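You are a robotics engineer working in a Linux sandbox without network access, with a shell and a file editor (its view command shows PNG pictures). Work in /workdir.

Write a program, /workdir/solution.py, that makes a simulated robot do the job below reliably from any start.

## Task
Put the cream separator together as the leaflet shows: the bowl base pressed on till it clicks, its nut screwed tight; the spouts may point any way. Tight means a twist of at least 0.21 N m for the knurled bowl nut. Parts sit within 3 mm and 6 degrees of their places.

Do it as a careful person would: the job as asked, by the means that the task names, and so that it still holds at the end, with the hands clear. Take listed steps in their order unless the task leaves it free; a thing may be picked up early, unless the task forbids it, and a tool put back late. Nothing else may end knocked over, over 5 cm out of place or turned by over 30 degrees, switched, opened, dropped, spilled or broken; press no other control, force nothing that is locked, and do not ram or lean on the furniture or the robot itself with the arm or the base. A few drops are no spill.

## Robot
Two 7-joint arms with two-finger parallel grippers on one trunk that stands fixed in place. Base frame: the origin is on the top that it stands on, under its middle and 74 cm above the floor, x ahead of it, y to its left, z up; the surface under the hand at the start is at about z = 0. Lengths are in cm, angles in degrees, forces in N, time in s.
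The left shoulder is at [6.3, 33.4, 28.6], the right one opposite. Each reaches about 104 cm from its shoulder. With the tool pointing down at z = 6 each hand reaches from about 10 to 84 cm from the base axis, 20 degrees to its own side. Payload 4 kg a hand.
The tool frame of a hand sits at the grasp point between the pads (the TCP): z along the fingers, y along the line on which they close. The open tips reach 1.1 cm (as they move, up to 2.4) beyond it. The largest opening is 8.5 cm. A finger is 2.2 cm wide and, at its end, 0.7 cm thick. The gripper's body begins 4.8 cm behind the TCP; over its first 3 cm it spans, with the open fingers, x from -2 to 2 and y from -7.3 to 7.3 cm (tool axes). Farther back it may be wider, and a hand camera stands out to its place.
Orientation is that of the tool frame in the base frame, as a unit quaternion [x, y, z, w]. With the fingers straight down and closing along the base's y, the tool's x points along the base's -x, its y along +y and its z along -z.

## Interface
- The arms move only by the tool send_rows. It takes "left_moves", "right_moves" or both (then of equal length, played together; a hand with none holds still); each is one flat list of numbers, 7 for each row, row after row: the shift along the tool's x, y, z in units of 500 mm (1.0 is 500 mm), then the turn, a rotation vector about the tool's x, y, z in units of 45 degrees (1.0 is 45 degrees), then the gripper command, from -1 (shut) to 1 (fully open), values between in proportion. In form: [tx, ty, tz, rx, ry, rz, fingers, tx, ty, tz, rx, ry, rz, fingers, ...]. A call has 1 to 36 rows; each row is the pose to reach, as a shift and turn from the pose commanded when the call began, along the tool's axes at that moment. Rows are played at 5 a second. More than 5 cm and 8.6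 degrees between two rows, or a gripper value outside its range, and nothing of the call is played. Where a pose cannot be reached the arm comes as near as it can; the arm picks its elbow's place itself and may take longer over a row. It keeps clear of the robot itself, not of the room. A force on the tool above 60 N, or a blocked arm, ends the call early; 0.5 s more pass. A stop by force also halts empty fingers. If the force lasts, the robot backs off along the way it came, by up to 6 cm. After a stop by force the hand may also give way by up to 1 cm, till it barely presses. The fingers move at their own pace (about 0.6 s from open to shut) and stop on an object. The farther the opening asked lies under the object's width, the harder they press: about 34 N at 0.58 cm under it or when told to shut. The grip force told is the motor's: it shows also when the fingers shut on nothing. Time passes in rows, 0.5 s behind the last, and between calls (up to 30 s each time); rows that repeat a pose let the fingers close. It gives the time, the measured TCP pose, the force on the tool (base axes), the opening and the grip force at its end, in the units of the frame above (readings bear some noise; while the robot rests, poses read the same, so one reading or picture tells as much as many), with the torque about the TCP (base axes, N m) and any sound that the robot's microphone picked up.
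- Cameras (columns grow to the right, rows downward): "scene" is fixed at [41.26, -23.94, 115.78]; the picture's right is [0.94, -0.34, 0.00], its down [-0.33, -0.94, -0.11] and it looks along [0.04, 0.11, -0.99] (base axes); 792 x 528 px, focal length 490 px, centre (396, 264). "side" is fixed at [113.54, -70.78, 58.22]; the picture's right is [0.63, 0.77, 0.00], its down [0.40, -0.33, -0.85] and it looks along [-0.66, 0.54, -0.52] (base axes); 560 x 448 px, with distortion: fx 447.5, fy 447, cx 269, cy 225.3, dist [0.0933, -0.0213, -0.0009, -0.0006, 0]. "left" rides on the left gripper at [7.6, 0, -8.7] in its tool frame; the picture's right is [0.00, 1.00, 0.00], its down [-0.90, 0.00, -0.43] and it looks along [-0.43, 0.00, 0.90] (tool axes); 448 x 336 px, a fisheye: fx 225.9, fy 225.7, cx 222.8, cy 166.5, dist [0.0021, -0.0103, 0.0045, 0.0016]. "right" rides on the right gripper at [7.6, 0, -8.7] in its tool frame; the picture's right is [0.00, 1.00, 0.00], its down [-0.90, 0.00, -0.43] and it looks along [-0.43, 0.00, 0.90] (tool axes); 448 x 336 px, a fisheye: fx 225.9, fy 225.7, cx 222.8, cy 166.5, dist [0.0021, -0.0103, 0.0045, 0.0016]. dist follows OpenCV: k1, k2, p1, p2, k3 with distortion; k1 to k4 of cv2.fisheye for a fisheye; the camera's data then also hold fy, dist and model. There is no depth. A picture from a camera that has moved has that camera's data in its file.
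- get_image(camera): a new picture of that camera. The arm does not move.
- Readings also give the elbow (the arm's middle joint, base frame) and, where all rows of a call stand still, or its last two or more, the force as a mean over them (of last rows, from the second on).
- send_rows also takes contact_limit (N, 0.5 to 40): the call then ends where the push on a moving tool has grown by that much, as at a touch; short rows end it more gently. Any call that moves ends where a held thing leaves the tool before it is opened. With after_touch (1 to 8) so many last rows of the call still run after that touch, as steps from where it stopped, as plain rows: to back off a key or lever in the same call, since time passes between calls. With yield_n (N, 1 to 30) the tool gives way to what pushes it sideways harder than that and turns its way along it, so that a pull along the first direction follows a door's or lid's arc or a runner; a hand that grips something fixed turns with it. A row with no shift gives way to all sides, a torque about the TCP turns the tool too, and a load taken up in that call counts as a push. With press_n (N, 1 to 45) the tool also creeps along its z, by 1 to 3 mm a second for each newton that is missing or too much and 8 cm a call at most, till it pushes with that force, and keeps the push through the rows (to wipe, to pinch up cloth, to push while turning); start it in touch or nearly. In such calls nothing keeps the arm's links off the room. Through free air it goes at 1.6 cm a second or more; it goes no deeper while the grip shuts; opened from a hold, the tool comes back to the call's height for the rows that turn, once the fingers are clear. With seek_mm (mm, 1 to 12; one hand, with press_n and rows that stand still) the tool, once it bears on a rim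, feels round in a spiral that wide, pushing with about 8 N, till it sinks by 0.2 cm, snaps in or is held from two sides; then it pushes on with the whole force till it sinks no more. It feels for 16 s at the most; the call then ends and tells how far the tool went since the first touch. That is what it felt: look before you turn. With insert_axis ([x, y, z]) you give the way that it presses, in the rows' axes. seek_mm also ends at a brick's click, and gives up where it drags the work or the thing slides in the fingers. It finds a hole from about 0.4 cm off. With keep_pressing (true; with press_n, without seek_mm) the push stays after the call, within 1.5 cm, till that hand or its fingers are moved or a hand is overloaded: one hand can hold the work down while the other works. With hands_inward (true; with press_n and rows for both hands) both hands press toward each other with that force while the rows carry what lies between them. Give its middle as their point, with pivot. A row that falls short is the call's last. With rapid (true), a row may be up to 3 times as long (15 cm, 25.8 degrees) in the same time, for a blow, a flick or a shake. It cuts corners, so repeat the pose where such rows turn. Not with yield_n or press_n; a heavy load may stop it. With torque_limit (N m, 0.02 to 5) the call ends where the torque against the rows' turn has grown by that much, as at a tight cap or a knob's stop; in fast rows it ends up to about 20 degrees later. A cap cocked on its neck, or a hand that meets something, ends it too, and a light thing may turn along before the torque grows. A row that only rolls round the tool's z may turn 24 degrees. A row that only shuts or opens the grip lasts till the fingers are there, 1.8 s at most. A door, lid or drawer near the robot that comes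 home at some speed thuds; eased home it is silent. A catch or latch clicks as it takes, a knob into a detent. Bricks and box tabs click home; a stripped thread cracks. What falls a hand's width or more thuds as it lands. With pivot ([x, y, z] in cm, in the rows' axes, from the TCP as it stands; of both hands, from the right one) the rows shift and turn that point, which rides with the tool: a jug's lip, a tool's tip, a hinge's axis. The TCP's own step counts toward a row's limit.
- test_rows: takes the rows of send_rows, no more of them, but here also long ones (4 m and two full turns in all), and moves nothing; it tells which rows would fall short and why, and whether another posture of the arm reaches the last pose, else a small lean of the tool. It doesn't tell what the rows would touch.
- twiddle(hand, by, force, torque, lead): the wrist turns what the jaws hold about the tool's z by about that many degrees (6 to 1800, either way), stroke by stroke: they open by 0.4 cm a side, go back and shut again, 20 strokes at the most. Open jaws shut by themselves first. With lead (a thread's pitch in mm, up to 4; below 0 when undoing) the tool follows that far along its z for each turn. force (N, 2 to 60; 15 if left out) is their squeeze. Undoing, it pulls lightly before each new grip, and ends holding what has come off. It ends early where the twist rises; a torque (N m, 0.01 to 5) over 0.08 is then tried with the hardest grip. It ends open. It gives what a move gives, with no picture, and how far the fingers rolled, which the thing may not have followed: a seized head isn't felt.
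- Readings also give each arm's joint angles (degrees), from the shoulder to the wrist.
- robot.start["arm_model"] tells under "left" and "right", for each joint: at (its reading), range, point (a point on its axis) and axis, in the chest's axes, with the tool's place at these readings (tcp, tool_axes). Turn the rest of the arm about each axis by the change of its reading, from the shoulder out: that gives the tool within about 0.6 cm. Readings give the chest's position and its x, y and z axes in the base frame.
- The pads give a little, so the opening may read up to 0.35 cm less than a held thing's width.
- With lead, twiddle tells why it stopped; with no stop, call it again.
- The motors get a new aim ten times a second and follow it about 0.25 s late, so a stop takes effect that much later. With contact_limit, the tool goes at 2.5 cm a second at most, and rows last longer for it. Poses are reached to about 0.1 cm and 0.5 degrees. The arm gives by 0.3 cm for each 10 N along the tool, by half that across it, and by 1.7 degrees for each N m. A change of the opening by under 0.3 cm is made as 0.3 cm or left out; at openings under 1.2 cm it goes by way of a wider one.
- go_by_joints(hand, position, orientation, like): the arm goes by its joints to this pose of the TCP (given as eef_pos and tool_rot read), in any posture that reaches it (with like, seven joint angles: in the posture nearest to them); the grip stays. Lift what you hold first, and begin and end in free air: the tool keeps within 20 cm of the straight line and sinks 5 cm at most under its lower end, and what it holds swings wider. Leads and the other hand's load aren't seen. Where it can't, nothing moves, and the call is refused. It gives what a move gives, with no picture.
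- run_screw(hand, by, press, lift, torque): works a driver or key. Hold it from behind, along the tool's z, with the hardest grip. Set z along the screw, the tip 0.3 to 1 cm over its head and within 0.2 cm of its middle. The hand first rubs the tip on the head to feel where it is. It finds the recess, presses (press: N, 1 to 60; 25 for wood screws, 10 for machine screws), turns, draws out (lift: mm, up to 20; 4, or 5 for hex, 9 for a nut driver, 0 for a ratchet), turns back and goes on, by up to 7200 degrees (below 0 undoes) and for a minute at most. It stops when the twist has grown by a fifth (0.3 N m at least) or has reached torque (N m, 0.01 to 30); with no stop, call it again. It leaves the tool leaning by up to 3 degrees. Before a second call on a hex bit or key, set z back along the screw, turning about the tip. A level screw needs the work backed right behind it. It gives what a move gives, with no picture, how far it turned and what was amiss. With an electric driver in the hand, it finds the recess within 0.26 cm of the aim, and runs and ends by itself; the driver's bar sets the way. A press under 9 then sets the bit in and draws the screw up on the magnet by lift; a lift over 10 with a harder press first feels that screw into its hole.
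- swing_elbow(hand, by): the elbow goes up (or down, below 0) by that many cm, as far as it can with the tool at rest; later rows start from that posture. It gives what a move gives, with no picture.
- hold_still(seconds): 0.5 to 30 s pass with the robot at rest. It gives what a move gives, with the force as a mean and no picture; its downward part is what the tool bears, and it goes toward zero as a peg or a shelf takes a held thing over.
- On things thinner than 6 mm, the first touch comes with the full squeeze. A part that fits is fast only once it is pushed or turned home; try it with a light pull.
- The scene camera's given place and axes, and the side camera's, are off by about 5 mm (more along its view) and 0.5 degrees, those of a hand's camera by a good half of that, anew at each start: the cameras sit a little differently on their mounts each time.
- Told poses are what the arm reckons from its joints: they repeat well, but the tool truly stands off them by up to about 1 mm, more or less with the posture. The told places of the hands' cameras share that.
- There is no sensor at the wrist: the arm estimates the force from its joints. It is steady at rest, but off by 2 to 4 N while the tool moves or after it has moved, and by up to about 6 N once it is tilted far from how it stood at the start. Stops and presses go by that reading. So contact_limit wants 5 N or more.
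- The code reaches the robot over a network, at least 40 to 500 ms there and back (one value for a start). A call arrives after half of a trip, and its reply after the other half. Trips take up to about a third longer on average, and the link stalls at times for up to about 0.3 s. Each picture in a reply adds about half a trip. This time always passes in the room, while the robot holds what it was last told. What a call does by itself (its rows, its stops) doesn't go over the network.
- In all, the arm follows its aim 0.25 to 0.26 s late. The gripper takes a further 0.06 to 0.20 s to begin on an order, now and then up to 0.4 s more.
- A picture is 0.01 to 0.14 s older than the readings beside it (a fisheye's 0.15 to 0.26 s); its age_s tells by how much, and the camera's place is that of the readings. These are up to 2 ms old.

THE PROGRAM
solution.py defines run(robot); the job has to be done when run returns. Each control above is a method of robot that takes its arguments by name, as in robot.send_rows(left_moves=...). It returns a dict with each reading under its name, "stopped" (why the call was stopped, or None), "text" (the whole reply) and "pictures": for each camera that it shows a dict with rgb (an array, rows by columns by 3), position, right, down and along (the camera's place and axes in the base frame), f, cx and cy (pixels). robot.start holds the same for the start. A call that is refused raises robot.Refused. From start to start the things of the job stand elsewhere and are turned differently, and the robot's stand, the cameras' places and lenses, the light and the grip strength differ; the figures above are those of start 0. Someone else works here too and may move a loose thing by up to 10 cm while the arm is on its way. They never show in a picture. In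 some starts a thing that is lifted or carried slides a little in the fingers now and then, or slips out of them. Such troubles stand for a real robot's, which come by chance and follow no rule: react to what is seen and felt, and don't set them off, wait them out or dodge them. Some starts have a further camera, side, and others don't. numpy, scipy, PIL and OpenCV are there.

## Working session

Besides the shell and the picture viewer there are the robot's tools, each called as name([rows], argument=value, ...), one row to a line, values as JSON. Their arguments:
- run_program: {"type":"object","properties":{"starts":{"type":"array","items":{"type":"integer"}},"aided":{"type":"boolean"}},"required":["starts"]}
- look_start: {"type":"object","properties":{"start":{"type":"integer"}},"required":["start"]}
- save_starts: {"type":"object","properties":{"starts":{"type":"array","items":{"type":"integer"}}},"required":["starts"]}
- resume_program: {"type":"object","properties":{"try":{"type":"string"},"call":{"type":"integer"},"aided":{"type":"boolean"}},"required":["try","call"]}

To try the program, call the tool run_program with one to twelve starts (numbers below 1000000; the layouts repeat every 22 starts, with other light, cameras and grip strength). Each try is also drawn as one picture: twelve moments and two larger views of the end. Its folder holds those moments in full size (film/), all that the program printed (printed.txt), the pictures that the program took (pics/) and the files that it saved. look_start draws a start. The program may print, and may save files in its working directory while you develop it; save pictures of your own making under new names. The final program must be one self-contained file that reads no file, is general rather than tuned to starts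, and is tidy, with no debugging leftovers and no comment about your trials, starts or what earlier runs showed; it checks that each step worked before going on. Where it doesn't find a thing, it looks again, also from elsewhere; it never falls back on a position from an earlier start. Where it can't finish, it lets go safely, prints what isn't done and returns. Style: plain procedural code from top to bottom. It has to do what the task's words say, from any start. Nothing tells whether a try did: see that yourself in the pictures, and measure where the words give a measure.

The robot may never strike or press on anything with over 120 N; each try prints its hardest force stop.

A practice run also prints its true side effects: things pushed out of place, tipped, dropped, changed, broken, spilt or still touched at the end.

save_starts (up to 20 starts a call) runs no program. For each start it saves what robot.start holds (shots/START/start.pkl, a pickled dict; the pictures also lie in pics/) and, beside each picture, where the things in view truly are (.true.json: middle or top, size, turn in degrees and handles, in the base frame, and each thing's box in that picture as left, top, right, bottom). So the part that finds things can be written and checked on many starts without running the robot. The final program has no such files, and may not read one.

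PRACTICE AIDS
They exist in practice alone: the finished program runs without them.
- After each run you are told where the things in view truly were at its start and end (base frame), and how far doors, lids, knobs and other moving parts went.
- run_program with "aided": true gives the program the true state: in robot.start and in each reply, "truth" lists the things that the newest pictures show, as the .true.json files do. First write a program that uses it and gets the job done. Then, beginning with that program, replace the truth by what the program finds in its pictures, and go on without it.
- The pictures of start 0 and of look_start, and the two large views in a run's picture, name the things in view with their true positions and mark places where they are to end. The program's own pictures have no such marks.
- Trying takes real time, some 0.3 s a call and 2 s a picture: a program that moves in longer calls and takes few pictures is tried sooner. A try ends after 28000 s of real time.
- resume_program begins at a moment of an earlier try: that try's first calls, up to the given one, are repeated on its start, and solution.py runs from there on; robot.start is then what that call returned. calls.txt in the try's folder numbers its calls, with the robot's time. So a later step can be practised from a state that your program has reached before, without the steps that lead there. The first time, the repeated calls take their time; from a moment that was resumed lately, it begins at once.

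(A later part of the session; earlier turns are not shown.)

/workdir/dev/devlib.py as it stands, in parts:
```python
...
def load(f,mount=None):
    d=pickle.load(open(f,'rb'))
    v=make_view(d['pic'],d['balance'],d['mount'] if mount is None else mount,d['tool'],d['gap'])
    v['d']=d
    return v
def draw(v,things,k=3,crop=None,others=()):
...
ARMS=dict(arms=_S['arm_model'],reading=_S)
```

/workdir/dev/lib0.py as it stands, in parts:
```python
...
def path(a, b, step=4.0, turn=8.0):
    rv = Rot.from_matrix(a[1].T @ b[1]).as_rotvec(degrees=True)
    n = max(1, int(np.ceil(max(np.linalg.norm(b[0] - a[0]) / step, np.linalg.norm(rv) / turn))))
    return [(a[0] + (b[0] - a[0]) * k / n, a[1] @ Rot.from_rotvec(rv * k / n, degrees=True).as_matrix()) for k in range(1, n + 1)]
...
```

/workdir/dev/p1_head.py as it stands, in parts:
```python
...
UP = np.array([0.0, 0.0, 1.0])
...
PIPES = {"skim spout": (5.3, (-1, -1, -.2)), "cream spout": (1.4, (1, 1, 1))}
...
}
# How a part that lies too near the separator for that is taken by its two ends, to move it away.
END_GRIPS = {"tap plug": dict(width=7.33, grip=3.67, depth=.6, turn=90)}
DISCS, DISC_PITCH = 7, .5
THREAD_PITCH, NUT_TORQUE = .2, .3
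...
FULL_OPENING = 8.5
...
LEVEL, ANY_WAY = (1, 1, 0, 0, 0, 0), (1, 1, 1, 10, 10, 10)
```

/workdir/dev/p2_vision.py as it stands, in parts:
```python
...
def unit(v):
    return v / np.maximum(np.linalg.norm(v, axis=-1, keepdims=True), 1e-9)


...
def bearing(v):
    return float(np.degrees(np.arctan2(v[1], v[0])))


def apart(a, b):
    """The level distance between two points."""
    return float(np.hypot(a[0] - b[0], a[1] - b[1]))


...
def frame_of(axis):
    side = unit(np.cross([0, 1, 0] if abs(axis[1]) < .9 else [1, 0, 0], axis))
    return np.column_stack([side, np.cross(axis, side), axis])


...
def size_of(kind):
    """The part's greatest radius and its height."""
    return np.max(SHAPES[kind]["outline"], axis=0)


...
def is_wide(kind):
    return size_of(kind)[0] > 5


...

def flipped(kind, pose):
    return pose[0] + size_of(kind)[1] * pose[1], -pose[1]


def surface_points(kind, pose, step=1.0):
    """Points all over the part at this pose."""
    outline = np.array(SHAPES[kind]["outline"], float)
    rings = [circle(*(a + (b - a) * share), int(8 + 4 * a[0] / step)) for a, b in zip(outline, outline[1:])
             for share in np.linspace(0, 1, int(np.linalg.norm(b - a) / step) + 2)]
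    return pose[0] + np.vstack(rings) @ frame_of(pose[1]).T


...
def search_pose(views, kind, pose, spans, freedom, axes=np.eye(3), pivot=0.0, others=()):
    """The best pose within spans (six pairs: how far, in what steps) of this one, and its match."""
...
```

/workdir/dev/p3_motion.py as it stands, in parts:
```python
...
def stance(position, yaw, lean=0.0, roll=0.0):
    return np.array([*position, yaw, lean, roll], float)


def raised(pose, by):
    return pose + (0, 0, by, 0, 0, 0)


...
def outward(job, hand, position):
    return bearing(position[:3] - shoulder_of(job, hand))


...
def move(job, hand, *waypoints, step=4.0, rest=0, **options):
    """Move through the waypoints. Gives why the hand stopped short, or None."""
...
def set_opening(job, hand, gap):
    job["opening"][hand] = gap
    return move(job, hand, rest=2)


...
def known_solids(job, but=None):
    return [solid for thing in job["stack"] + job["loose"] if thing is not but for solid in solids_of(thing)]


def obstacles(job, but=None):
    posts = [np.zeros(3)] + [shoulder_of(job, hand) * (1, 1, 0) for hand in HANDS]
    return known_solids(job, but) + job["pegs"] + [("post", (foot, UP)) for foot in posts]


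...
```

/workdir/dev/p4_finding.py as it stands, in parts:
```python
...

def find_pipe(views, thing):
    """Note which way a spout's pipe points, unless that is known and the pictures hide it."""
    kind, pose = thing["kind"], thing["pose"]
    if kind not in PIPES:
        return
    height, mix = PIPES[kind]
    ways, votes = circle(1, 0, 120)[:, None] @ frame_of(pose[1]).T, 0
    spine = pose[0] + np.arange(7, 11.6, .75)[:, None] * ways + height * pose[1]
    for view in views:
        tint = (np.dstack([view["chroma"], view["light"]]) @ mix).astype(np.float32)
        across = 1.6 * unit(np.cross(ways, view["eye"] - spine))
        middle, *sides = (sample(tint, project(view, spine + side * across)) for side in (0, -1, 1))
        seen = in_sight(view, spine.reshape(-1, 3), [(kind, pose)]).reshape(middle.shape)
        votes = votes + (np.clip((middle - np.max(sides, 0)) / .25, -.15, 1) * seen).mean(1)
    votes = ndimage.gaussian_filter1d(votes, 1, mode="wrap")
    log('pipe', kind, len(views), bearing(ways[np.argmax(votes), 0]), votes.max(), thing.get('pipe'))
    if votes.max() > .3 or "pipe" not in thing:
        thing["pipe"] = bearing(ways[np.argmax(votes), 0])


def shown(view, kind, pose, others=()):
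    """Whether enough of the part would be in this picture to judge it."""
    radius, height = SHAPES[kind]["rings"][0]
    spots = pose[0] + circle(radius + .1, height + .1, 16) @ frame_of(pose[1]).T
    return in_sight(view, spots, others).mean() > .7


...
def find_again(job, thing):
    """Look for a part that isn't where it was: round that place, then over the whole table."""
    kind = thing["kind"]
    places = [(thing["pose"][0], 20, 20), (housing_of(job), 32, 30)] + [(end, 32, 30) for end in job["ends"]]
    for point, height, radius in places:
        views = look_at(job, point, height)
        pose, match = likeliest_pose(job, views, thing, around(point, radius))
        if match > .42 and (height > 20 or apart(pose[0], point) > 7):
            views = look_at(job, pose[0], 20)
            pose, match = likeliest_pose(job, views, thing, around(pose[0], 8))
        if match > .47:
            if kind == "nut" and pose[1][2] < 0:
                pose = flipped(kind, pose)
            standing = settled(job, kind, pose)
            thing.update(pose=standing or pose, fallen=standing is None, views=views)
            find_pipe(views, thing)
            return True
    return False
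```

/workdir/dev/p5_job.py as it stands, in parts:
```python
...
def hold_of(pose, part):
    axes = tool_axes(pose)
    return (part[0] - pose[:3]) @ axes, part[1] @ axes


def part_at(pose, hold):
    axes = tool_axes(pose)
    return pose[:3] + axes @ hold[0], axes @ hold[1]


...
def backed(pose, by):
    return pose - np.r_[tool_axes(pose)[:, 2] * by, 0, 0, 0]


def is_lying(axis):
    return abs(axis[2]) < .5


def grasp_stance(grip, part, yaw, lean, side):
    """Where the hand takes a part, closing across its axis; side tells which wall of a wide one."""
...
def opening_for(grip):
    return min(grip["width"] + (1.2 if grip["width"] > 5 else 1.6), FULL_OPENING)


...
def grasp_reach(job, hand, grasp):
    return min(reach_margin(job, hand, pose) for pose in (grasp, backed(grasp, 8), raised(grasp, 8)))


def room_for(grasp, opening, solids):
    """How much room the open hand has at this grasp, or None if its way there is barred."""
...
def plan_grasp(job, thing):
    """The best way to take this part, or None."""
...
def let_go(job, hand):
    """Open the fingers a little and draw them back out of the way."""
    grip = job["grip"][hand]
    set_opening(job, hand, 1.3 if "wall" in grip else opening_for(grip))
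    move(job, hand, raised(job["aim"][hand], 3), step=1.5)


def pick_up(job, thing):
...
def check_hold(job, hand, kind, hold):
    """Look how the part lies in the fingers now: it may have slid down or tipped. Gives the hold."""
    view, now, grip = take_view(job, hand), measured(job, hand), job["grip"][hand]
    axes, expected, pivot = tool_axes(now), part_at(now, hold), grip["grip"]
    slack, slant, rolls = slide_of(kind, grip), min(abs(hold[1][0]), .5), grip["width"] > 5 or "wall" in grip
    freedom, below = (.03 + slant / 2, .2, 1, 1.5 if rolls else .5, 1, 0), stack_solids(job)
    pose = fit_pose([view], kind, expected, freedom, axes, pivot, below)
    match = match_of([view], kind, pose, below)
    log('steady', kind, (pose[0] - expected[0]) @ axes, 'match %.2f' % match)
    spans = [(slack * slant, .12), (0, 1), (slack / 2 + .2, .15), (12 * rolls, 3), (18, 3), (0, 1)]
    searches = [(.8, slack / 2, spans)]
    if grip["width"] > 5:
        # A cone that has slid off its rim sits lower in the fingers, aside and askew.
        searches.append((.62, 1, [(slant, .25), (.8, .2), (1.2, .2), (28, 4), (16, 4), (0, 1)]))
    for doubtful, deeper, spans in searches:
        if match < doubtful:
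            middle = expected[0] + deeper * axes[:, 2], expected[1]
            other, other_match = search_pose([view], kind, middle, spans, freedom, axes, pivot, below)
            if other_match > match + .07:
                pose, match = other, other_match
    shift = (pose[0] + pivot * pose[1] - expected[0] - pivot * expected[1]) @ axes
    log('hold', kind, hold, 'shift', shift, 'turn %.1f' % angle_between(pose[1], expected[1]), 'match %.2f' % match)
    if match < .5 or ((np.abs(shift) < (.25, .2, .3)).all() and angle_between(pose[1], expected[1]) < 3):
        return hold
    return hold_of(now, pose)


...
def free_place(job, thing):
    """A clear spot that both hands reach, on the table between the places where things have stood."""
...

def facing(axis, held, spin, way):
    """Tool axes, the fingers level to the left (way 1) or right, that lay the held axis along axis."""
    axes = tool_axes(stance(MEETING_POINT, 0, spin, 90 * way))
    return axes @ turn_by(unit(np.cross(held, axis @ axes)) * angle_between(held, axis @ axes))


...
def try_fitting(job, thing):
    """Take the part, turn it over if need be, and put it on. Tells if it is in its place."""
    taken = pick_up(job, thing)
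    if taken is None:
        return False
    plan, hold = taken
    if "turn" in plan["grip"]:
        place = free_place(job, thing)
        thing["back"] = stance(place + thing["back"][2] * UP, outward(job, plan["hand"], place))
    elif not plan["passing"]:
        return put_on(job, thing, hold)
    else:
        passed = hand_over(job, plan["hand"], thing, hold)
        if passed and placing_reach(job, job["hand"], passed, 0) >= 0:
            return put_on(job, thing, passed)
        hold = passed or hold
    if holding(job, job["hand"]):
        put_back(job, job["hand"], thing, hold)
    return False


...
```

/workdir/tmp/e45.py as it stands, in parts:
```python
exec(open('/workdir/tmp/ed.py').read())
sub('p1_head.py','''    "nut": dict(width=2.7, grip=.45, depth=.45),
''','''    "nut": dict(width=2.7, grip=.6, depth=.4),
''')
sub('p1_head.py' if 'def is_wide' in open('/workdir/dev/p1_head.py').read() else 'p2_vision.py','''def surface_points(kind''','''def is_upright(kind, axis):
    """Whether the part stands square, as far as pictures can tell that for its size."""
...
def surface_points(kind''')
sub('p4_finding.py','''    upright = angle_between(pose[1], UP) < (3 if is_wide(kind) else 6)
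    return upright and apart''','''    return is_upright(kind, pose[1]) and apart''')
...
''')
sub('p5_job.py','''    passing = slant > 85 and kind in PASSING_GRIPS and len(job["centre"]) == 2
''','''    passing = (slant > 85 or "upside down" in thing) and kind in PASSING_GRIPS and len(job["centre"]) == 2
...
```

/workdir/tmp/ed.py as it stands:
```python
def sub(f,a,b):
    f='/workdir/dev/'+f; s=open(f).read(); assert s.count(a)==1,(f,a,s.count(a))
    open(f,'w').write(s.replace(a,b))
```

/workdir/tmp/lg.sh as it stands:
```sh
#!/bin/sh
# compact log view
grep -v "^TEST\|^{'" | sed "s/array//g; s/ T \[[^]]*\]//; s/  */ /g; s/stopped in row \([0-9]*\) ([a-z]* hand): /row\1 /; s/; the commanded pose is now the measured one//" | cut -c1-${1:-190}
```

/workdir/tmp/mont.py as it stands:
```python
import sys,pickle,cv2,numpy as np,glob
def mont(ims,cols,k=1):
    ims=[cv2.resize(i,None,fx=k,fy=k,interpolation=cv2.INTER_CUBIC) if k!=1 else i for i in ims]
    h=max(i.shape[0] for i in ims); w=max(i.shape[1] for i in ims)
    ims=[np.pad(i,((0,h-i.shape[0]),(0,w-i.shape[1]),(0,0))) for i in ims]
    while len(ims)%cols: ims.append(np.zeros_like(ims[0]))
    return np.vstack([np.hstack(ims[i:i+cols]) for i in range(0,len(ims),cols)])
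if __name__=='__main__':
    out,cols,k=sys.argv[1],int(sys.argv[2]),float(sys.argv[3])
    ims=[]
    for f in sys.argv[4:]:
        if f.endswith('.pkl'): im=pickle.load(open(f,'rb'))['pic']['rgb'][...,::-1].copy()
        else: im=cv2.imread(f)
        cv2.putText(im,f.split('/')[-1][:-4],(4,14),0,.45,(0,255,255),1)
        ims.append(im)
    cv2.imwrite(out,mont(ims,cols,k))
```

```bash
cd /workdir; grep -l "== fit \(skim spout\|cream spout\|float chamber\) 1" runs/*/log.txt | xargs grep -L FORCED; f(){ cat runs/037_start$1/log.txt | tmp/lg.sh ${4:-135} | grep "FORCED\|== fit\|LOST\|likeliest\|^plan\|touched\|CRASH\|seated\|gripped\|hand over\|^down\|tighten\|SHORT" | awk -v a="$2" '$0~a{f=1} f' | head -$3; }; echo 201; f 201 "FORCED DROP float row" 14; echo 208; f 208 "FORCED" 30; echo 209;  f 209 "FORCED" 60 110
```

```text
runs/019_start7/log.txt
201
FORCED DROP float row 6
seated float 1 [ 0.01 0.01 -0.4 ] tilt 0.1 match 0.00
seated float 3 [-0.08 -0.13 -1.28] tilt 1.6 match 0.00
== fit float 1
likeliest float [(([48.31, 15.41, 2.51]), ([ 0.77, -0.54, -0.34]), 0.59), (([48.06, 15.8 , 2.58]), ([ 0.57, -0.68, -0.46]), 0.56), (([4
likeliest float [(([48.26, 15.41, 3.31]), ([ 0.4 , -0.1 , -0.91]), 0.47), (([48.76, 15.33, 1.89]), ([-0.4 , 0.08, 0.91]), 0.47), (([48.
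plan float left [-28.92 -14. 0. ] passing 1.6
plan float left [-17.74 -20. 0. ] passing 2.1
== fit float 2
likeliest float [(([48.95, 15.26, 2.16]), ([-0.43, 0.11, 0.9 ]), np.float64(0.37)), (([47.97, 15.91, 2.68]), ([ 0.52, -0.33, -0.79]), n
likeliest float [(([48.41, 15.37, 2.47]), ([ 0.74, -0.59, -0.31]), np.float64(0.45)), (([47.88, 15.73, 2.99]), ([ 0.7 , -0.39, -0.59]),
likeliest float [(([48.22, 15.47, 3.23]), ([ 0.29, -0.11, -0.95]), np.float64(0.37)), (([48.31, 15.54, 3.18]), ([ 0.17, -0.16, -0.97]),
likeliest float [(([48.25, 15.13, 3.48]), ([ 0.7 , -0.19, -0.68]), np.float64(0.41)), (([48.27, 15.1 , 3.51]), ([ 0.71, -0.21, -0.68]),
likeliest float [(([48.72, 17.73, 4.95]), ([-0.71, -0.25, -0.66]), np.float64(0.49)), (([48.49, 15.19, 2.41]), ([ 0.77, -0.62, -0.16]),
208
FORCED DROP hood row 11
== fit hood 1
likeliest hood [(([ 20.46, -41. , 2.54]), ([-0.8 , 0.02, 0.59]), 0.42), (([ 20.46, -40.99, 2.55]), ([-0.8 , 0.01, 0.6 ]), 0.42), (([ 15
 SHORT right [ 45.17 -57.91 39. -32. 0. 0. ]
likeliest hood [(([ 21.82, -48.12, 5.78]), ([-0.79, 0.33, -0.52]), 0.34), (([ 23.76, -46.87, 3.21]), ([-0.99, 0.03, 0.17]), 0.32), (([ 
likeliest hood [(([ 8.02, -7. , 7.56]), ([-0.28, -0.47, -0.84]), 0.43), (([ 17.1 , -10.09, 3.9 ]), ([-0.85, 0.41, -0.33]), 0.31), (([ 5
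likeliest hood [(([ 35.28, -33.9 , 16.93]), ([0., 0., 1.]), 0.0), (([ 0.3 , -3.43, -1.22]), ([0.03, 0.08, 1. ]), 0.0), (([0.3 , 0.8 , 2
likeliest hood [(([ 53.39, -58.53, 3.06]), ([0.99, 0.02, 0.15]), 0.46), (([ 54.42, -57.39, 4.98]), ([0.95, 0.25, 0.19]), 0.31), (([ 54.
likeliest hood [(([ 61.68, -44.75, 5.44]), ([ 0.14, -0.89, -0.43]), 0.26), (([ 57.78, -47.79, 3.55]), ([ 0.97, -0.08, 0.24]), 0.26), ((
likeliest hood [(([62.39, 5.13, 9.09]), ([-0.7 , -0.01, -0.71]), 0.41), (([54.93, 4.94, 5.43]), ([ 0.91, -0. , 0.41]), 0.34), (([60.61,
LOST hood
209
FORCED DROP hood row 9
== fit hood 1
likeliest hood [(([ 19.31, -39.37, 4.91]), ([ 0.11, -0.9 , -0.41]), 0.71), (([ 21.83, -47.72, 4.87]), ([-0.19,
likeliest hood [(([ 18.52, -39.29, 2.92]), ([ 0.35, -0.91, 0.21]), 0.49), (([ 18.86, -39.09, 3.62]), ([ 0.23, 
== fit hood 2
likeliest hood [(([ 18.11, -39.39, 2.79]), ([ 0.35, -0.91, 0.24]), 0.44), (([ 20.07, -42.74, 6.85]), ([-0.06, 
likeliest hood [(([ 20.93, -42.68, 5.61]), ([-0.54, 0.56, -0.62]), 0.55), (([ 21.19, -41.8 , 6.04]), ([-0.63, 
likeliest hood [(([ 22.48, -41.64, 3.31]), ([-0.97, -0.12, 0.22]), 0.45), (([ 22.48, -41.64, 3.31]), ([-0.97, 
likeliest hood [(([ 19.3 , -39.48, 4.77]), ([ 0.12, -0.92, -0.38]), 0.67), (([ 20.75, -47.67, 4.49]), ([-0.1 ,
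likeliest hood [(([ 18.5 , -39.29, 2.94]), ([ 0.36, -0.91, 0.21]), 0.48), (([ 19.09, -39.17, 3.05]), ([ 0.18, 
== fit hood 3
likeliest hood [(([ 18.48, -39.26, 2.61]), ([ 0.35, -0.91, 0.24]), 0.47), (([ 19.13, -39.06, 3.75]), ([ 0.16, 
likeliest hood [(([ 20.49, -42.75, 6.07]), ([-0.34, 0.63, -0.7 ]), 0.51), (([ 47.91, -53.88, 3.07]), ([ 0.98, 
likeliest hood [(([ 19.32, -39.35, 4.94]), ([ 0.11, -0.9 , -0.42]), 0.67), (([ 19.31, -39.35, 4.94]), ([ 0.11,
plan hood right [-83.14 -20. 0. ] passing 1.7
plan hood right [-83.1 -20. 0. ] passing 1.7
gripped hood [ 19.32 -39.35 4.96] [ 19.32 -39.24 4.75] [ 0.11 -0.91 -0.4 ] 0.71 gap 6.8
hand over 135 [ 45.27 -5.52 42.74 92.7 2.56 -44.96] [ 45.54 1.65 41.51 27.18 41.6 -108.93] (([-2.39, 0. , 8.4 
down hood 0 False (([ 30.97, -29.95, 7.89]), ([-0., 0., 1.])) rest 7.7
seated hood 1 [-0. 0.07 -0.13] tilt 0.4 match 0.71
== fit nut 0
plan nut right [-5.3 0. 0. ] 5.4
plan nut right [-5.28 0. 0. ] 5.9
gripped nut [ 47.73 -37.35 0. ] [ 47.69 -37.49 0. ] [0. 0. 1.] 0.87 gap 2.72
FORCED DROP nut row 6
== fit nut 1
likeliest nut [(([ 36.59, -44.82, 1.3 ]), ([-0.03, -0.96, -0.26]), 0.47), (([ 36.48, -44.79, 1.03]), ([-0.03, 
likeliest nut [(([ 36.38, -45.13, 0.79]), ([0.04, 0.01, 1. ]), 0.48), (([ 36.61, -45.29, 1.69]), ([-0.23, 0.4 
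plan nut right [-35.83 0. 0. ] 0.4
== fit nut 2
likeliest nut [(([ 20.75, -32.89, 1.72]), ([-0.73, 0.01, 0.69]), np.float64(0.4)), (([ 19.89, -32.54, 2.55]), 
likeliest nut [(([37.7 , -0.99, 4.13]), ([-0.33, -0.8 , -0.5 ]), np.float64(0.54)), (([36.37, -0.42, 3.66]), (
likeliest nut [(([29.98, -0.75, 1.62]), ([-0.83, -0.29, 0.48]), np.float64(0.27)), (([29.11, -1.77, 1.32]), ([
likeliest nut [(([ 4.95, -53.45, 4.83]), ([ 0.62, -0.44, -0.65]), np.float64(0.5)), (([ 24.14, -29.1 , 3.05]),
likeliest nut [(([ 36.38, -45.13, 1.2 ]), ([0., 0., 1.]), 0.0), (([ 0.01, -53.06, 11.9 ]), ([0.02, 0.07, 1. ])
likeliest nut [(([33.84, 11.82, 3.77]), ([ 0.69, -0.72, -0.03]), np.float64(0.69)), (([ 36.38, -45.13, 1.2 ]),
likeliest nut [(([40.75, 13.59, 4.6 ]), ([-0.41, -0.85, 0.32]), np.float64(0.61)), (([41.72, 11.17, 3.98]), ([
plan nut left [-115.64 20. 0. ] passing -1.1
plan nut left [-113.55 14. 0. ] passing 1.6
== fit nut 3
likeliest nut [(([37.48, 12.38, 3.76]), ([-0.14, 0.99, -0. ]), np.float64(0.66)), (([40.62, 3.83, 3.77]), ([-0
plan nut left [-81.86 0. 0. ] passing 0.4
plan nut left [-82.19 0. 0. ] passing 0.4
== fit nut 4
likeliest nut [(([40.75, 5.47, 4.38]), ([ 0.8 , -0.61, 0. ]), np.float64(0.72)), (([40.86, 5.79, 3.03]), ([ 0.
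likeliest nut [(([33.36, 11.02, 4.93]), ([ 0.71, -0.51, -0.47]), np.float64(0.61)), (([34.21, 10.41, 4.34]), (
plan nut left [-35.77 -26. 0. ] passing -2.4
== fit nut 5
likeliest nut [(([34.2 , 11.22, 6.67]), ([ 0.71, -0.59, -0.39]), np.float64(0.61)), (([40.64, 5.39, 3.97]), ([
plan nut left [-39.47 -20. 0. ] passing 2.3
== fit nut 6
likeliest nut [(([41.55, 4.56, 4.31]), ([ 0.71, -0.7 , 0.05]), np.float64(0.51)), (([34.75, 12.21, 5.52]), ([ 
likeliest nut [(([39.62, -0.96, 4.65]), ([-0.94, -0.33, 0.06]), np.float64(0.5)), (([36.08, 12.23, 3.93]), ([-
plan nut left [19.2 0. 0. ] passing 2.4
== fit nut 7
likeliest nut [(([41.41, 2.85, 3.35]), ([-0.56, 0.83, -0. ]), np.float64(0.63)), (([30.02, -0.71, 0.93]), ([-0
plan nut left [-56.02 0. 0. ] passing 0.4
plan nut left [-56.34 0. 0. ] passing 0.7
touched [0. 0. 1.9 0. 0. 0. ]
== fit nut 8
```

```bash
cd /workdir; grep -n "== fit \(skim spout\|cream spout\|float chamber\) 1" runs/019_start7/log.txt; cat runs/019_start7/log.txt | tmp/lg.sh 170 | grep -B22 -A3 "== fit \(skim spout\|cream spout\|float chamber\) 1" | head -40; echo; cat runs/037_start203/log.txt | tmp/lg.sh 170 | grep -B4 -A14 FORCED | head -30
```

```text
108:== fit cream spout 1
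down cream spout 1 False (([ 41.09, -30.14, 13.54]), ([0.01, 0. , 1. ])) rest 12.42
 #85 t=197.9 r [ 41.96 -35.61 17.97 9.52 -0.33 0.14] F [-3.3, -0.7, 5.3] gap 0.52 42.5 J [-44 26 -55 112 26 56 -13] ['the right tool went since the first touch: [0.35, -0
 #86 t=199.4 r [ 42.04 -35.65 17.94 9.52 -0.47 -0.08] F [-2.4, -1.3, 2.3] gap 0.52 41.9 J [-44 26 -54 111 26 56 -13] ['row4 touch']
down cream spout 1 True (([ 41.14, -30.4 , 13.35]), ([0.01, 0. , 1. ])) rest 12.42
 true in tool cream spout [-2.15 -3.05 2.15] tilt 1 [39.4, -33.0, 15.8]
steady cream spout [-0.02 0.03 -0.08] match 0.77
hold cream spout (([ 0.01, -5.33, 4.58]), ([ 0., 0., -1.])) shift [ 0.03 0.03 -0.08] turn 0.9 match 0.77
 #88 t=200.6 r [ 42.06 -35.51 18.4 9.52 -0.01 -0.11] F [0.9, -1.9, -4.2] gap 0.52 42.1 J [-44 26 -55 112 25 56 -13] 
 #89 t=201.3 r [ 41.6 -35.32 18.39 5.73 0.45 -0.25] F [-0.9, 0.1, -2.1] gap 0.52 42.3 J [-44 24 -54 113 24 54 -16] 
 #90 t=202.1 r [ 41.63 -35.31 18.37 5.73 0.45 -0.14] F [-0.7, 0.0, -2.2] gap 0.52 42.8 J [-44 24 -54 113 24 54 -16] 
 #91 t=203.9 r [ 41.64 -35.35 18.1 5.73 0.34 -0.13] F [1.3, 0.2, -1.3] gap 0.52 42.5 J [-44 24 -54 113 24 54 -16] ['row6 touch']
 #92 t=205.4 r [ 41.65 -35.37 18.09 5.73 0.34 -0.13] F [2.2, 0.5, -0.4] gap 0.52 42.6 J [-44 24 -54 113 24 54 -16] ['row4 touch']
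down cream spout 2 False (([ 41.16, -30.07, 13.5 ]), ([-0.01, 0. , 1. ])) rest 12.42
 #93 t=222.6 r [ 41.91 -35.23 18.07 8.26 0.2 -0.36] F [-1.2, -1.9, 7.7] gap 0.52 42.7 J [-42 24 -52 112 24 54 -14] ['the right tool went since the first touch: [0.26, 0.1
 #94 t=224.1 r [ 41.86 -35.27 18.09 8.15 0.08 -0.47] F [-1.2, -2.3, 0.6] gap 0.52 42.7 J [-42 24 -52 112 24 54 -13] ['row5 touch']
down cream spout 2 True (([ 41.13, -30.03, 13.47]), ([-0. , 0.01, 1. ])) rest 12.42
 #95 t=225.5 r [ 41.89 -35.08 20.54 8.26 0.09 -0.35] F [0.2, 0.6, -2.8] gap 0.52 42.5 J [-44 22 -54 110 21 58 -11] 
 #96 t=230.1 r [56.9 6.88 8.73 42.96 0.55 0.15] F [0.5, 0.2, -1.8] gap 0.52 42.7 J [ 22 64 -45 54 41 74 -15] 
 #97 t=234.3 r [56.92 6.95 4.57 43.07 0.85 0.28] F [0.5, -1.2, -0.2] gap 0.52 42.9 J [ 22 67 -44 56 43 70 -17] ['row18 touch']
 #98 t=235.9 r [56.93 6.97 4.57 43.07 0.81 0.17] F [-1.3, 0.4, 0.3] gap 0.52 42.7 J [ 22 67 -44 56 43 70 -17] ['row5 touch']
 #99 t=237.1 r [56.91 6.92 4.56 43.07 0.11 -0.04] F [-0.5, 1.6, -0.6] gap 1.28 0.1 J [ 22 67 -44 55 42 71 -16] 
 #100 t=238.1 r [56.9 6.95 7.56 42.96 0.26 0.02] F [0.7, -1.3, -2.3] gap 1.28 0.0 J [ 22 65 -44 54 41 74 -15] 
== fit cream spout 1
 #101 t=244.2 r [ 44.82 -57.97 38.8 -32.16 0.05 0.25] F [0.8, 0.8, -2.1] gap 1.28 0.0 J [-54 24 -36 65 14 94 -10] 
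 #102 t=248.7 l [ 43.4 15.6 20.1 -25.65 0.14 -0.09] F [-0.1, 0.1, 0.5] gap 8.51 0.0 J [ 42 21 24 103 -10 58 11] 
 #104 t=250.4 l [ 57.16 16.61 20.02 -25.65 0.16 -0.2 ] F [-0.8, 0.0, 1.4] gap 8.51 0.0 J [ 30 36 22 77 -14 69 19] 

 #51 t=150.7 r [46.18 -4.22 7.84 29.91 -0. 0. ] F [1.0, -0.2, 0.4] gap 0.53 42.0 J [ 14 46 -35 94 32 51 -32] 
 true in tool skim milk spout [-2.04 7.8 4.14] tilt 0 [48.3, -12.0, 3.7]
gripped skim spout [48.82 -8.98 0. ] [48.7 -8.89 0. ] [0. 0. 1.] 0.77 gap 0.53
 #53 t=152.8 r [46.17 -4.29 10.3 29.91 0.03 0.11] F [0.6, 0.0, -3.4] gap 0.53 42.0 J [ 14 44 -36 92 30 54 -30] 
FORCED DROP skim spout row 7
 #55 t=157.6 r [ 43.19 -25.21 18.04 -24.37 0.34 0.07] F [-1.1, -0.5, -1.4] gap 0.0 34.8 J [-11 21 -30 109 13 52 -50] 
 #56 t=159.0 r [ 43.19 -25.21 18.03 -24.37 0.34 0.07] F [-1.0, -0.5, -1.4] gap 1.29 0.0 J [-11 21 -30 109 13 52 -50] 
 #57 t=160.2 r [ 43.2 -25.21 21.06 -24.37 0.34 0.07] F [-0.1, 0.4, 0.0] gap 1.29 0.2 J [-12 19 -30 106 11 58 -48] 
 #58 t=161.2 r [ 43.2 -25.2 21.05 -24.37 0.22 0.05] F [-0.1, 0.4, 0.1] gap 1.29 0.1 J [-12 19 -30 106 11 58 -48] 
seated skim spout 1 [-0.05 0.05 -0.14] tilt 0.5 match 0.03
 #60 t=163.9 r [ 30.01 -31.17 21.02 6.07 -0.22 0.13] F [0.0, 0.6, -1.2] gap 8.51 0.1 J [-33 -1 -36 127 -1 54 4] 
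 #62 t=166.3 r [ 41.22 -22.97 21.05 6.07 -0.22 0.13] F [-1.0, 0.7, 0.7] gap 8.51 0.1 J [-14 19 -39 108 13 58 -24] 
 #64 t=168.7 r [ 42.65 -36.82 21. 5.96 -0.22 0.24] F [0.6, 0.4, 0.6] gap 8.51 0.0 J [-34 19 -36 108 13 58 -1] 
seated skim spout 3 [-0.03 0.06 -0.02] tilt 1.3 match 0.08
== fit skim spout 1
 #66 t=171.9 r [ 29.95 -31.03 20.06 6.07 -0.22 0.13] F [-0.5, 0.7, -0.2] gap 8.51 0.0 J [-36 1 -40 128 0 52 2] 
 #68 t=174.2 r [ 41.21 -22.95 19.96 5.96 0.01 0.11] F [0.1, 0.7, -0.9] gap 8.51 0.0 J [-17 20 -43 109 16 56 -27] 
 #70 t=176.5 r [ 42.57 -36.85 20.01 5.96 0.13 0.22] F [0.3, 1.7, 0.1] gap 8.51 0.1 J [-38 20 -41 109 16 56 -4] 
likeliest skim spout [(([ 33.02, -17.62, 5.68]), ([0.33, 0.94, 0. ]), 0.85), (([ 33.03, -17.62, 5.68]), ([0.33, 0.94, 0. ]), 0.85), (([ 33.03, -17.62, 5.68]), ([0.33, 0.9
```

```bash
cd /workdir; cat tmp/t40.py; cat dev/devlib.py; ls runs/037_start208/v*hood.pkl | tr '\n' ' '; python3 tmp/mont.py tmp/m1.png 3 0.9 $(ls runs/037_start208/v*hood.pkl | sed -n 4,9p)
```

```text
exec(open('/workdir/dev/devlib.py').read())
import json
def log(*a): print('   ',' '.join(map(str,a)).replace('array','')[:330])
D=pickle.load(open('/workdir/runs/029_start163/v418_right_float.pkl','rb'))
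p=D['pic']; C=np.column_stack([p['right'],p['down'],p['along']]); Rt=D['tool'][1].T@C; tt=(np.array(p['position'])-D['tool'][0])@D['tool'][1]
def ld(n,gap=8.5):
    b='/workdir/runs/028_start163/pics/%d_right'%n
    pic=json.load(open(b+'.json')); pic['rgb']=cv2.imread(b+'.png')[...,::-1].copy()
    C=np.column_stack([pic['right'],pic['down'],pic['along']]); R=C@Rt.T; t=np.array(pic['position'])-R@tt
    v=make_view(pic,D['balance'],D['mount'],(t,R),gap); v['d']=dict(pic=pic); return v
job=dict(ARMS,stack=D['stack'],loose=D['loose'],centre=D['centre'],pegs=D['pegs'],hand='right')
thing=[t for t in job['loose'] if t['kind']=='float'][0]
thing['pose']=(housing_of(job)+17.5*UP,UP)
TRUE=(np.array([45.45,-12.9,18.1]),UP)
if __name__=='__main__':
  for ns in ((438,440,442),(456,458,460),(462,464,466),(468,471,473)):
    vs=[ld(n) for n in ns]
    t0=time.time(); r=likeliest_pose(job,vs,thing,around(thing['pose'][0],20)); print(ns,'%.0f s'%(time.time()-t0))
    known=known_solids(job,thing); nb=[(o,p) for o,p in known if apart(p[0],TRUE[0])<9+size_of(o)[0]]
    q=TRUE
    for _ in range(3): q=fit_pose(vs,'float',q,ANY_WAY,pivot=1,others=nb)
    print(' true fit',q,match_of(vs,'float',q,nb),can_rest(job,thing,q))
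    if ns[0]==438: cv2.imwrite('/workdir/tmp/m0.png',mont([draw(v,[('float',q),('float',r[0])],3,(TRUE[0],70),nb) for v in vs],3))
import sys,pickle,glob,os,time
sys.path.insert(0,'/workdir/tmp')
_src=''.join(open('/workdir/dev/'+f).read() for f in sorted(os.listdir('/workdir/dev')) if f[0]=='p' and f[1].isdigit() and f.endswith('.py'))
exec(compile(_src,'parts','exec'))
from mont import mont
np.set_printoptions(suppress=True, precision=2, linewidth=220)
def load(f,mount=None):
    d=pickle.load(open(f,'rb'))
    v=make_view(d['pic'],d['balance'],d['mount'] if mount is None else mount,d['tool'],d['gap'])
    v['d']=d
    return v
def draw(v,things,k=3,crop=None,others=()):
    im=cv2.resize(v['d']['pic']['rgb'][...,::-1],None,fx=k,fy=k,interpolation=cv2.INTER_CUBIC)
    cols=[(0,255,0),(255,0,255),(0,255,255),(255,255,0)]
    for n,(kind,pose) in enumerate(things):
        pts,_=visible_edges(v,kind,pose,others)
        if len(pts)==0: continue
        for p in project(v,pose[0]+pts@frame_of(pose[1]).T):
            cv2.circle(im,(int((p[0]+.5)*k*4-2),int((p[1]+.5)*k*4-2)),4,cols[n%4],-1,cv2.LINE_AA,2)
    if crop is not None:
        c=((project(v,crop[0])+.5)*k).astype(int); r=int(crop[1]*k)
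        im=np.pad(im,((r,r),(r,r),(0,0)))[max(c[1],0):c[1]+2*r,max(c[0],0):c[0]+2*r]
    return im

NAMES={'distributor':'bowl distributor','disc':'bowl disc','necked disc':'necked disc','hood':'bowl hood','skim spout':'skim milk spout','cream spout':'cream spout','float chamber':'float chamber','float':'milk float','tank':'milk tank','tap plug':'tap plug'}
KINDS={k.replace(' ',''):k for k in PARTS}
def true_entry(d,kind,near):
    ts=[t for t in (d['truth'] or []) if t['name']==NAMES.get(kind)]
    return min(ts,key=lambda t:np.linalg.norm(np.array(t['centre'])-near),default=None)
_S=pickle.load(open('/workdir/shots/0/start.pkl','rb'))
ARMS=dict(arms=_S['arm_model'],reading=_S)
runs/037_start208/v261_right_hood.pkl runs/037_start208/v263_right_hood.pkl runs/037_start208/v268_right_hood.pkl runs/037_start208/v273_right_hood.pkl runs/037_start208/v275_right_hood.pkl runs/037_start208/v277_right_hood.pkl runs/037_start208/v281_right_hood.pkl runs/037_start208/v283_right_hood.pkl runs/037_start208/v285_right_hood.pkl runs/037_start208/v287_right_hood.pkl runs/037_start208/v289_right_hood.pkl runs/037_start208/v291_right_hood.pkl runs/037_start208/v293_right_hood.pkl runs/037_start208/v295_right_hood.pkl runs/037_start208/v297_right_hood.pkl runs/037_start208/v301_right_hood.pkl runs/037_start208/v303_right_hood.pkl runs/037_start208/v305_right_hood.pkl runs/037_start208/v307_right_hood.pkl runs/037_start208/v309_right_hood.pkl runs/037_start208/v311_right_hood.pkl runs/037_start208/v313_right_hood.pkl runs/037_start208/v315_right_hood.pkl runs/037_start208/v317_right_hood.pkl 
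```

View /workdir/tmp/m1.png

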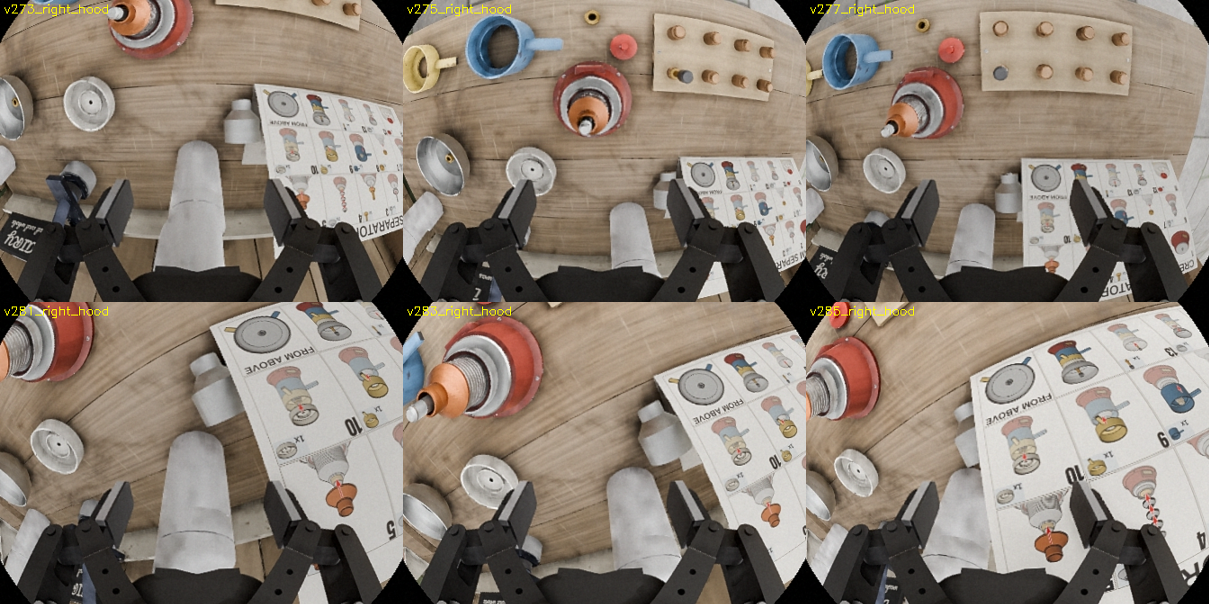

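```bash
cd /workdir; python3 - <<'E'
import sys; sys.path.insert(0,'tmp')
from ed import sub
sub('p4_finding.py','''def find_pipe(views, thing):
    """Note which way a spout's pipe points, unless that is known and the pictures hide it."""
    kind, pose = thing["kind"], thing["pose"]
    if kind not in PIPES:
        return
    height, mix = PIPES[kind]
''','''def pipe_of(views, kind, pose):
    """Which way the pipe of a spout at this pose points, and how plainly the pictures show that."""
    height, mix = PIPES[kind]
''')
sub('p4_finding.py','''    log('pipe', kind, len(views), bearing(ways[np.argmax(votes), 0]), votes.max(), thing.get('pipe'))
    if votes.max() > .3 or "pipe" not in thing:
        thing["pipe"] = bearing(ways[np.argmax(votes), 0])
''','''    return ways[np.argmax(votes), 0], votes.max()


def find_pipe(views, thing):
    """Note which way a standing spout's pipe points, unless that is known and the pictures hide it."""
    if thing["kind"] not in PIPES or is_lying(thing["pose"][1]):
        thing.pop("pipe", None)
        return
    way, plain = pipe_of(views, thing["kind"], thing["pose"])
    log('pipe', thing["kind"], len(views), bearing(way), plain, thing.get('pipe'))
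    if plain > .3 or "pipe" not in thing:
        thing["pipe"] = bearing(way)
''')
E
cat > tmp/t50.py <<'E'
exec(open('/workdir/dev/devlib.py').read())
def log(*a): pass
ims=[]
for s,kind in ((202,'skim spout'),(203,'skim spout'),(205,'cream spout'),(206,'cream spout')):
    fs=sorted(glob.glob('/workdir/runs/037_start%d/v*_%s.pkl'%(s,kind.replace(' ',''))))
    for k in (0,1):
        sel=fs[len(fs)-3-12*k:len(fs)-12*k]
        vs=[load(f) for f in sel]; D=vs[0]['d']
        job=dict(ARMS,stack=D['stack'],loose=D['loose'],centre=D['centre'],pegs=D['pegs'],hand='right')
        thing=[t for t in job['loose'] if t['kind']==kind][0]
        pose=thing['pose']; nb=[(o,p) for o,p in known_solids(job,thing) if apart(p[0],pose[0])<15]
        out=[]
        for q in (pose,flipped(kind,pose)):
            q,m=search_pose(vs,kind,q,[(0,1),(0,1),(.8,.2)]+[(0,1)]*3,ANY_WAY,frame_of(q[1]),0,nb)
            w,pl=pipe_of(vs,kind,q)
            print(s,k,q[0],q[1],'match %.2f'%m,'pipe',w,'%.2f'%pl); out.append(q)
        if k==0: ims+=[draw(v,[(kind,out[0])],2,(pose[0],95),nb) for v in vs]
cv2.imwrite('/workdir/tmp/m1.png',mont(ims,6,.62))
E
python3 tmp/t50.py
```

```text
202 0 [48.96 -4.78  5.66] [ 0.97  0.24 -0.  ] match 0.78 pipe [ 0.22 -0.91 -0.36] 2.19
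202 0 [56.16 -3.02  5.6 ] [-0.97 -0.24  0.01] match 0.77 pipe [ 0.18 -0.69  0.71] 0.42
202 1 [49.   -4.78  5.63] [0.97 0.24 0.01] match 0.77 pipe [ 0.23 -0.91 -0.36] 2.18
202 1 [56.19 -3.02  5.66] [-0.97 -0.24 -0.  ] match 0.76 pipe [ 0.15 -0.61  0.78] 0.42
203 0 [ 35.4  -10.56   5.62] [-0.33 -0.94  0.01] match 0.81 pipe [ 0.38 -0.13  0.91] 0.18
203 0 [ 32.95 -17.57   5.66] [ 0.33  0.94 -0.01] match 0.78 pipe [-0.88  0.31 -0.36] 2.21
203 1 [ 35.39 -10.56   5.63] [-0.33 -0.94  0.01] match 0.81 pipe [ 0.38 -0.13  0.91] 0.16
203 1 [ 32.96 -17.54   5.66] [ 0.33  0.94 -0.  ] match 0.78 pipe [-0.88  0.31 -0.36] 2.20
205 0 [ 50.2  -26.31   5.63] [ 0.79  0.62 -0.  ] match 0.81 pipe [ 0.59 -0.75 -0.31] 1.76
205 0 [ 53.47 -23.71   5.62] [-0.78 -0.63  0.  ] match 0.37 pipe [ 0.47 -0.58  0.67] 0.53
205 1 [ 50.19 -26.3    5.64] [ 0.79  0.61 -0.  ] match 0.82 pipe [ 0.58 -0.75 -0.31] 1.76
205 1 [ 54.37 -23.05   5.62] [-0.79 -0.61  0.  ] match 0.75 pipe [ 0.2  -0.24  0.95] 0.43
206 0 [ 40.26 -24.8    4.41] [-0.06  0.84  0.54] match 0.33 pipe [ 0.93  0.25 -0.28] 0.92
206 0 [ 39.93 -20.33   7.16] [ 0.06 -0.85 -0.52] match 0.00 pipe [ 0.99  0.14 -0.1 ] 0.71
206 1 [ 40.33 -24.74   4.32] [-0.04  0.82  0.57] match 0.48 pipe [ 0.94  0.23 -0.27] 1.61
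206 1 [ 40.09 -20.45   7.22] [ 0.05 -0.83 -0.55] match 0.00 pipe [ 0.99  0.11 -0.08] 1.03
```

View /workdir/tmp/m1.png

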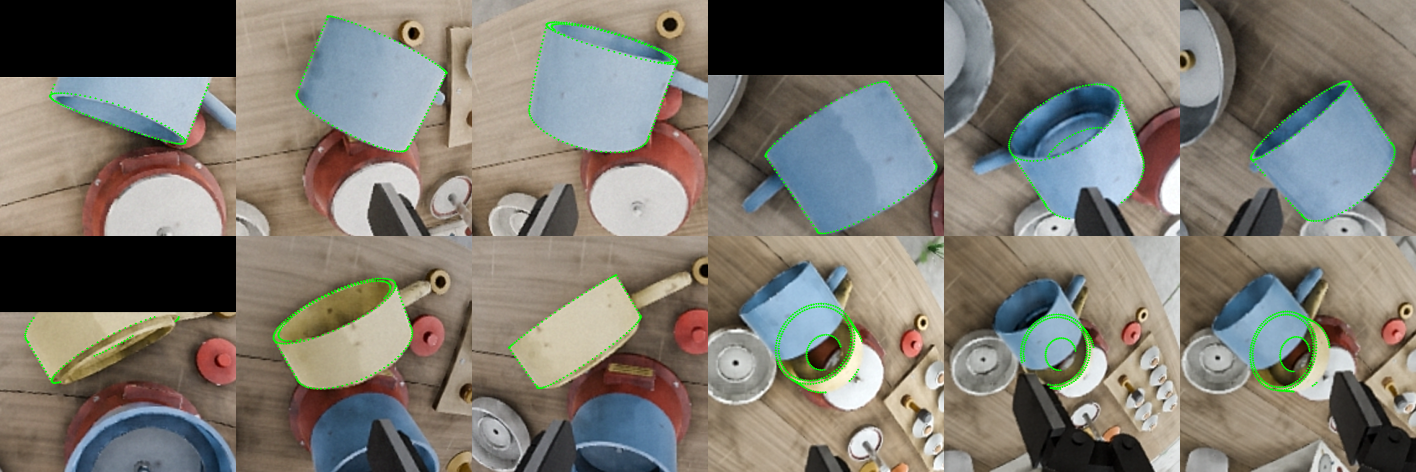

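```bash
cd /workdir; python3 - <<'E'
import sys; sys.path.insert(0,'tmp')
from ed import sub
sub('p1_head.py','''# How a part that lies too near the separator for that is taken by its two ends, to move it away.
END_GRIPS = {"tap plug": dict(width=7.33, grip=3.67, depth=.6, turn=90)}
''','''# How a lying part is taken by its two ends: a wide one, to tip it up by TIPPING degrees, and the
# plug, to move it away from the separator.
END_GRIPS = {
    "skim spout": dict(width=7.4, grip=3.7, depth=-4, turn=90),
    "cream spout": dict(width=4.8, grip=2.4, depth=-4, turn=90),
    "float chamber": dict(width=3.4, grip=1.7, depth=-4, turn=90),
    "tap plug": dict(width=7.33, grip=3.67, depth=.6, turn=90),
}
TIPPING = 55
''')
sub('p4_finding.py','''def shown(view''','''def ends_by_pipe(views, kind, pose):
    """A lying spout's pose, with its two like ends told apart by where the pipe sits."""
    spans, middle = [(.4, .2)] * 2 + [(1, .2)] + [(9, 3)] * 2 + [(0, 1)], size_of(kind)[1] / 2
    poses = [search_pose(views, kind, guess, spans, ANY_WAY, frame_of(guess[1]), middle)[0]
             for guess in (pose, flipped(kind, pose))]
    return max(poses, key=lambda pose: pipe_of(views, kind, pose)[1])


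def shown(view''')
sub('p4_finding.py','''                pose = flipped(kind, pose)
            standing''','''                pose = flipped(kind, pose)
            if kind in PIPES and is_lying(pose[1]):
                pose = ends_by_pipe(views, kind, pose)
            standing''')
sub('p5_job.py','''    set_opening(job, hand, 1.3 if "wall" in grip else opening_for(grip))
    move(job, hand, raised(job["aim"][hand], 3), step=1.5)
''','''    set_opening(job, hand, 1.3 if "wall" in grip else opening_for(grip))
    pose = job["aim"][hand]
    move(job, hand, backed(pose, 7) if abs(pose[5]) > TIPPING - 10 else raised(pose, 3), step=1.5)
''')
sub('p5_job.py','''def facing(axis''','''def tipped_up(job, hand, thing, hold, place):
    """The stance that rests a wide part, held by its ends, on its edge so that it will settle on its foot."""
    solids, ahead, choices = obstacles(job, thing), outward(job, hand, place), []
    for turn in range(-120, 121, 30):
        pose = stance(place, ahead + turn, 0, -TIPPING * np.sign(hold[1][1]))
        points = surface_points(thing["kind"], part_at(pose, hold)) - place
        choices.append(pose - (*points.mean(0)[:2], points[:, 2].min(), 0, 0, 0))
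    return max(choices, key=lambda pose: (min(grasp_reach(job, hand, pose), 3) - abs(pose[3] - ahead) / 120
                                          + 3 * (room_for(pose, FULL_OPENING, solids) or -3)))


def facing(axis''')
sub('p5_job.py','''    plan, hold = taken
    if "turn" in plan["grip"]:
        place = free_place(job, thing)
        thing["back"] = stance(place + thing["back"][2] * UP, outward(job, plan["hand"], place))
    elif''','''    plan, hold = taken
    if "turn" in plan["grip"] and is_wide(thing["kind"]):
        thing["back"] = tipped_up(job, plan["hand"], thing, hold, free_place(job, thing))
    elif "turn" in plan["grip"]:
        place = free_place(job, thing)
        thing["back"] = stance(place + thing["back"][2] * UP, outward(job, plan["hand"], place))
    elif''')
sub('p5_job.py','''def is_lying(axis):
    return abs(axis[2]) < .5


''','')
sub('p2_vision.py','''def flipped(kind''','''def is_lying(axis):
    return abs(axis[2]) < .5


def flipped(kind''')
E
cat > tmp/t51.py <<'E'
exec(open('/workdir/dev/devlib.py').read())
def log(*a): pass
for s,kind in ((202,'skim spout'),(203,'skim spout'),(205,'cream spout')):
    fs=sorted(glob.glob('/workdir/runs/037_start%d/v*_%s.pkl'%(s,kind.replace(' ',''))))
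    vs=[load(f) for f in fs[-3:]]; D=vs[0]['d']
    job=dict(ARMS,stack=D['stack'],loose=D['loose'],centre=D['centre'],pegs=D['pegs'],hand='right')
    B=pickle.load(open(sorted(glob.glob('/workdir/runs/037_start%d/v*_skimspout.pkl'%s))[0],'rb'))
    job['places']=[t['pose'][0]*(1,1,0) for t in B['stack']+B['loose']]
    thing=[t for t in job['loose'] if t['kind']==kind][0]
    if s==205:
        for g in (([54.88,-22.71,5.72],[-.8,-.59,-.11]),([53.84,-23.48,5.69],[-.79,-.6,.13])):
            print('from',g,ends_by_pipe(vs,kind,(np.array(g[0]),unit(np.array(g[1])))))
    t0=time.time(); thing['pose']=ends_by_pipe(vs,kind,thing['pose']); print(s,thing['pose'],'%.1f s'%(time.time()-t0))
    find_pipe(vs,thing)
    plan=plan_grasp(job,thing); print(plan)
    if plan:
        g=grasp_stance(plan['grip'],thing['pose'],*plan['way']); hold=hold_of(g,thing['pose'])
        place=free_place(job,thing); b=tipped_up(job,plan['hand'],thing,hold,place)
        print(' grasp',g,hold,'\n place',place,'back',b,part_at(b,hold),grasp_reach(job,plan['hand'],b),room_for(b,8.5,obstacles(job,thing)))
E
python3 tmp/t51.py; for s in 202 203 205; do grep -n "FORCED" -A1 runs/037_start$s/log.txt | cut -c1-60; done
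```

```text
202 (array([48.96, -4.78,  5.66]), array([ 0.97,  0.24, -0.  ])) 1.3 s
{'score': -25.5, 'hand': 'left', 'grip': {'width': 7.4, 'grip': 3.7, 'depth': -4, 'turn': 90}, 'passing': False, 'way': (np.float64(-76.27841173082244), 0, 0)}
 grasp [ 52.55  -3.9   11.13 -76.28   0.     0.  ] (array([-0.  ,  3.7 ,  5.47]), array([ 0., -1.,  0.])) 
 place [46.02  1.94  0.  ] back [ 41.49   0.15   9.39 -68.43   0.    55.  ] (array([43.68,  1.02,  3.22]), array([0.54, 0.21, 0.82])) -2.2761636882799934 1.5
203 (array([ 32.95, -17.57,   5.66]), array([ 0.33,  0.94, -0.01])) 1.3 s
{'score': -25.5, 'hand': 'left', 'grip': {'width': 7.4, 'grip': 3.7, 'depth': -4, 'turn': 90}, 'passing': False, 'way': (np.float64(-199.36100674887376), 0, 0)}
 grasp [  34.18  -14.08   11.12 -199.36    0.      0.  ] (array([-0.  , -3.7 ,  5.46]), array([0.  , 1.  , 0.01])) 
 place [ 45.67 -13.4    0.  ] back [ 47.34  -8.82   9.4  -19.97   0.   -55.  ] (array([ 46.53, -11.03,   3.24]), array([-0.2 , -0.54,  0.82])) 18.605538009573408 1.5
from ([54.88, -22.71, 5.72], [-0.8, -0.59, -0.11]) (array([ 50.2 , -26.31,   5.63]), array([ 0.79,  0.62, -0.  ]))
from ([53.84, -23.48, 5.69], [-0.79, -0.6, 0.13]) (array([ 50.2 , -26.31,   5.62]), array([ 0.79,  0.62, -0.  ]))
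205 (array([ 50.2 , -26.31,   5.63]), array([ 0.79,  0.62, -0.  ])) 1.4 s
{'score': np.float64(-27.141623381592645), 'hand': 'right', 'grip': {'width': 4.8, 'grip': 2.4, 'depth': -4, 'turn': 90}, 'passing': False, 'way': (np.float64(128.04708055984202), 8, 0)}
 grasp [ 52.61 -25.5   11.67 128.05   8.     0.  ] (array([ 0. , -2.4,  6.1]), array([-0.,  1.,  0.])) 
 place [ 53.34 -13.13   0.  ] back [ 51.5   -8.85   8.4   23.26   0.   -55.  ] (array([ 52.93, -12.18,   2.93]), array([ 0.23, -0.53,  0.82])) 8.716886933871464 1.5
47:FORCED DROP skim spout row 5
48-  #53 t=140.9 r [43.55 -1.38 18.23 -6.19 -0.13  0.34] F [
51:FORCED DROP skim spout row 7
52-  #55 t=157.6 r [ 43.19 -25.21  18.04 -24.37   0.34   0.0
47:FORCED DROP skim spout row 7
48-  #53 t=148.1 r [ 40.41 -24.62  17.98   5.84  -0.01  -0.1
--
106:FORCED DROP cream spout row 12
107-  #102 t=238.7 r [ 39.61 -24.76  21.15  15.87   0.1   -0
```

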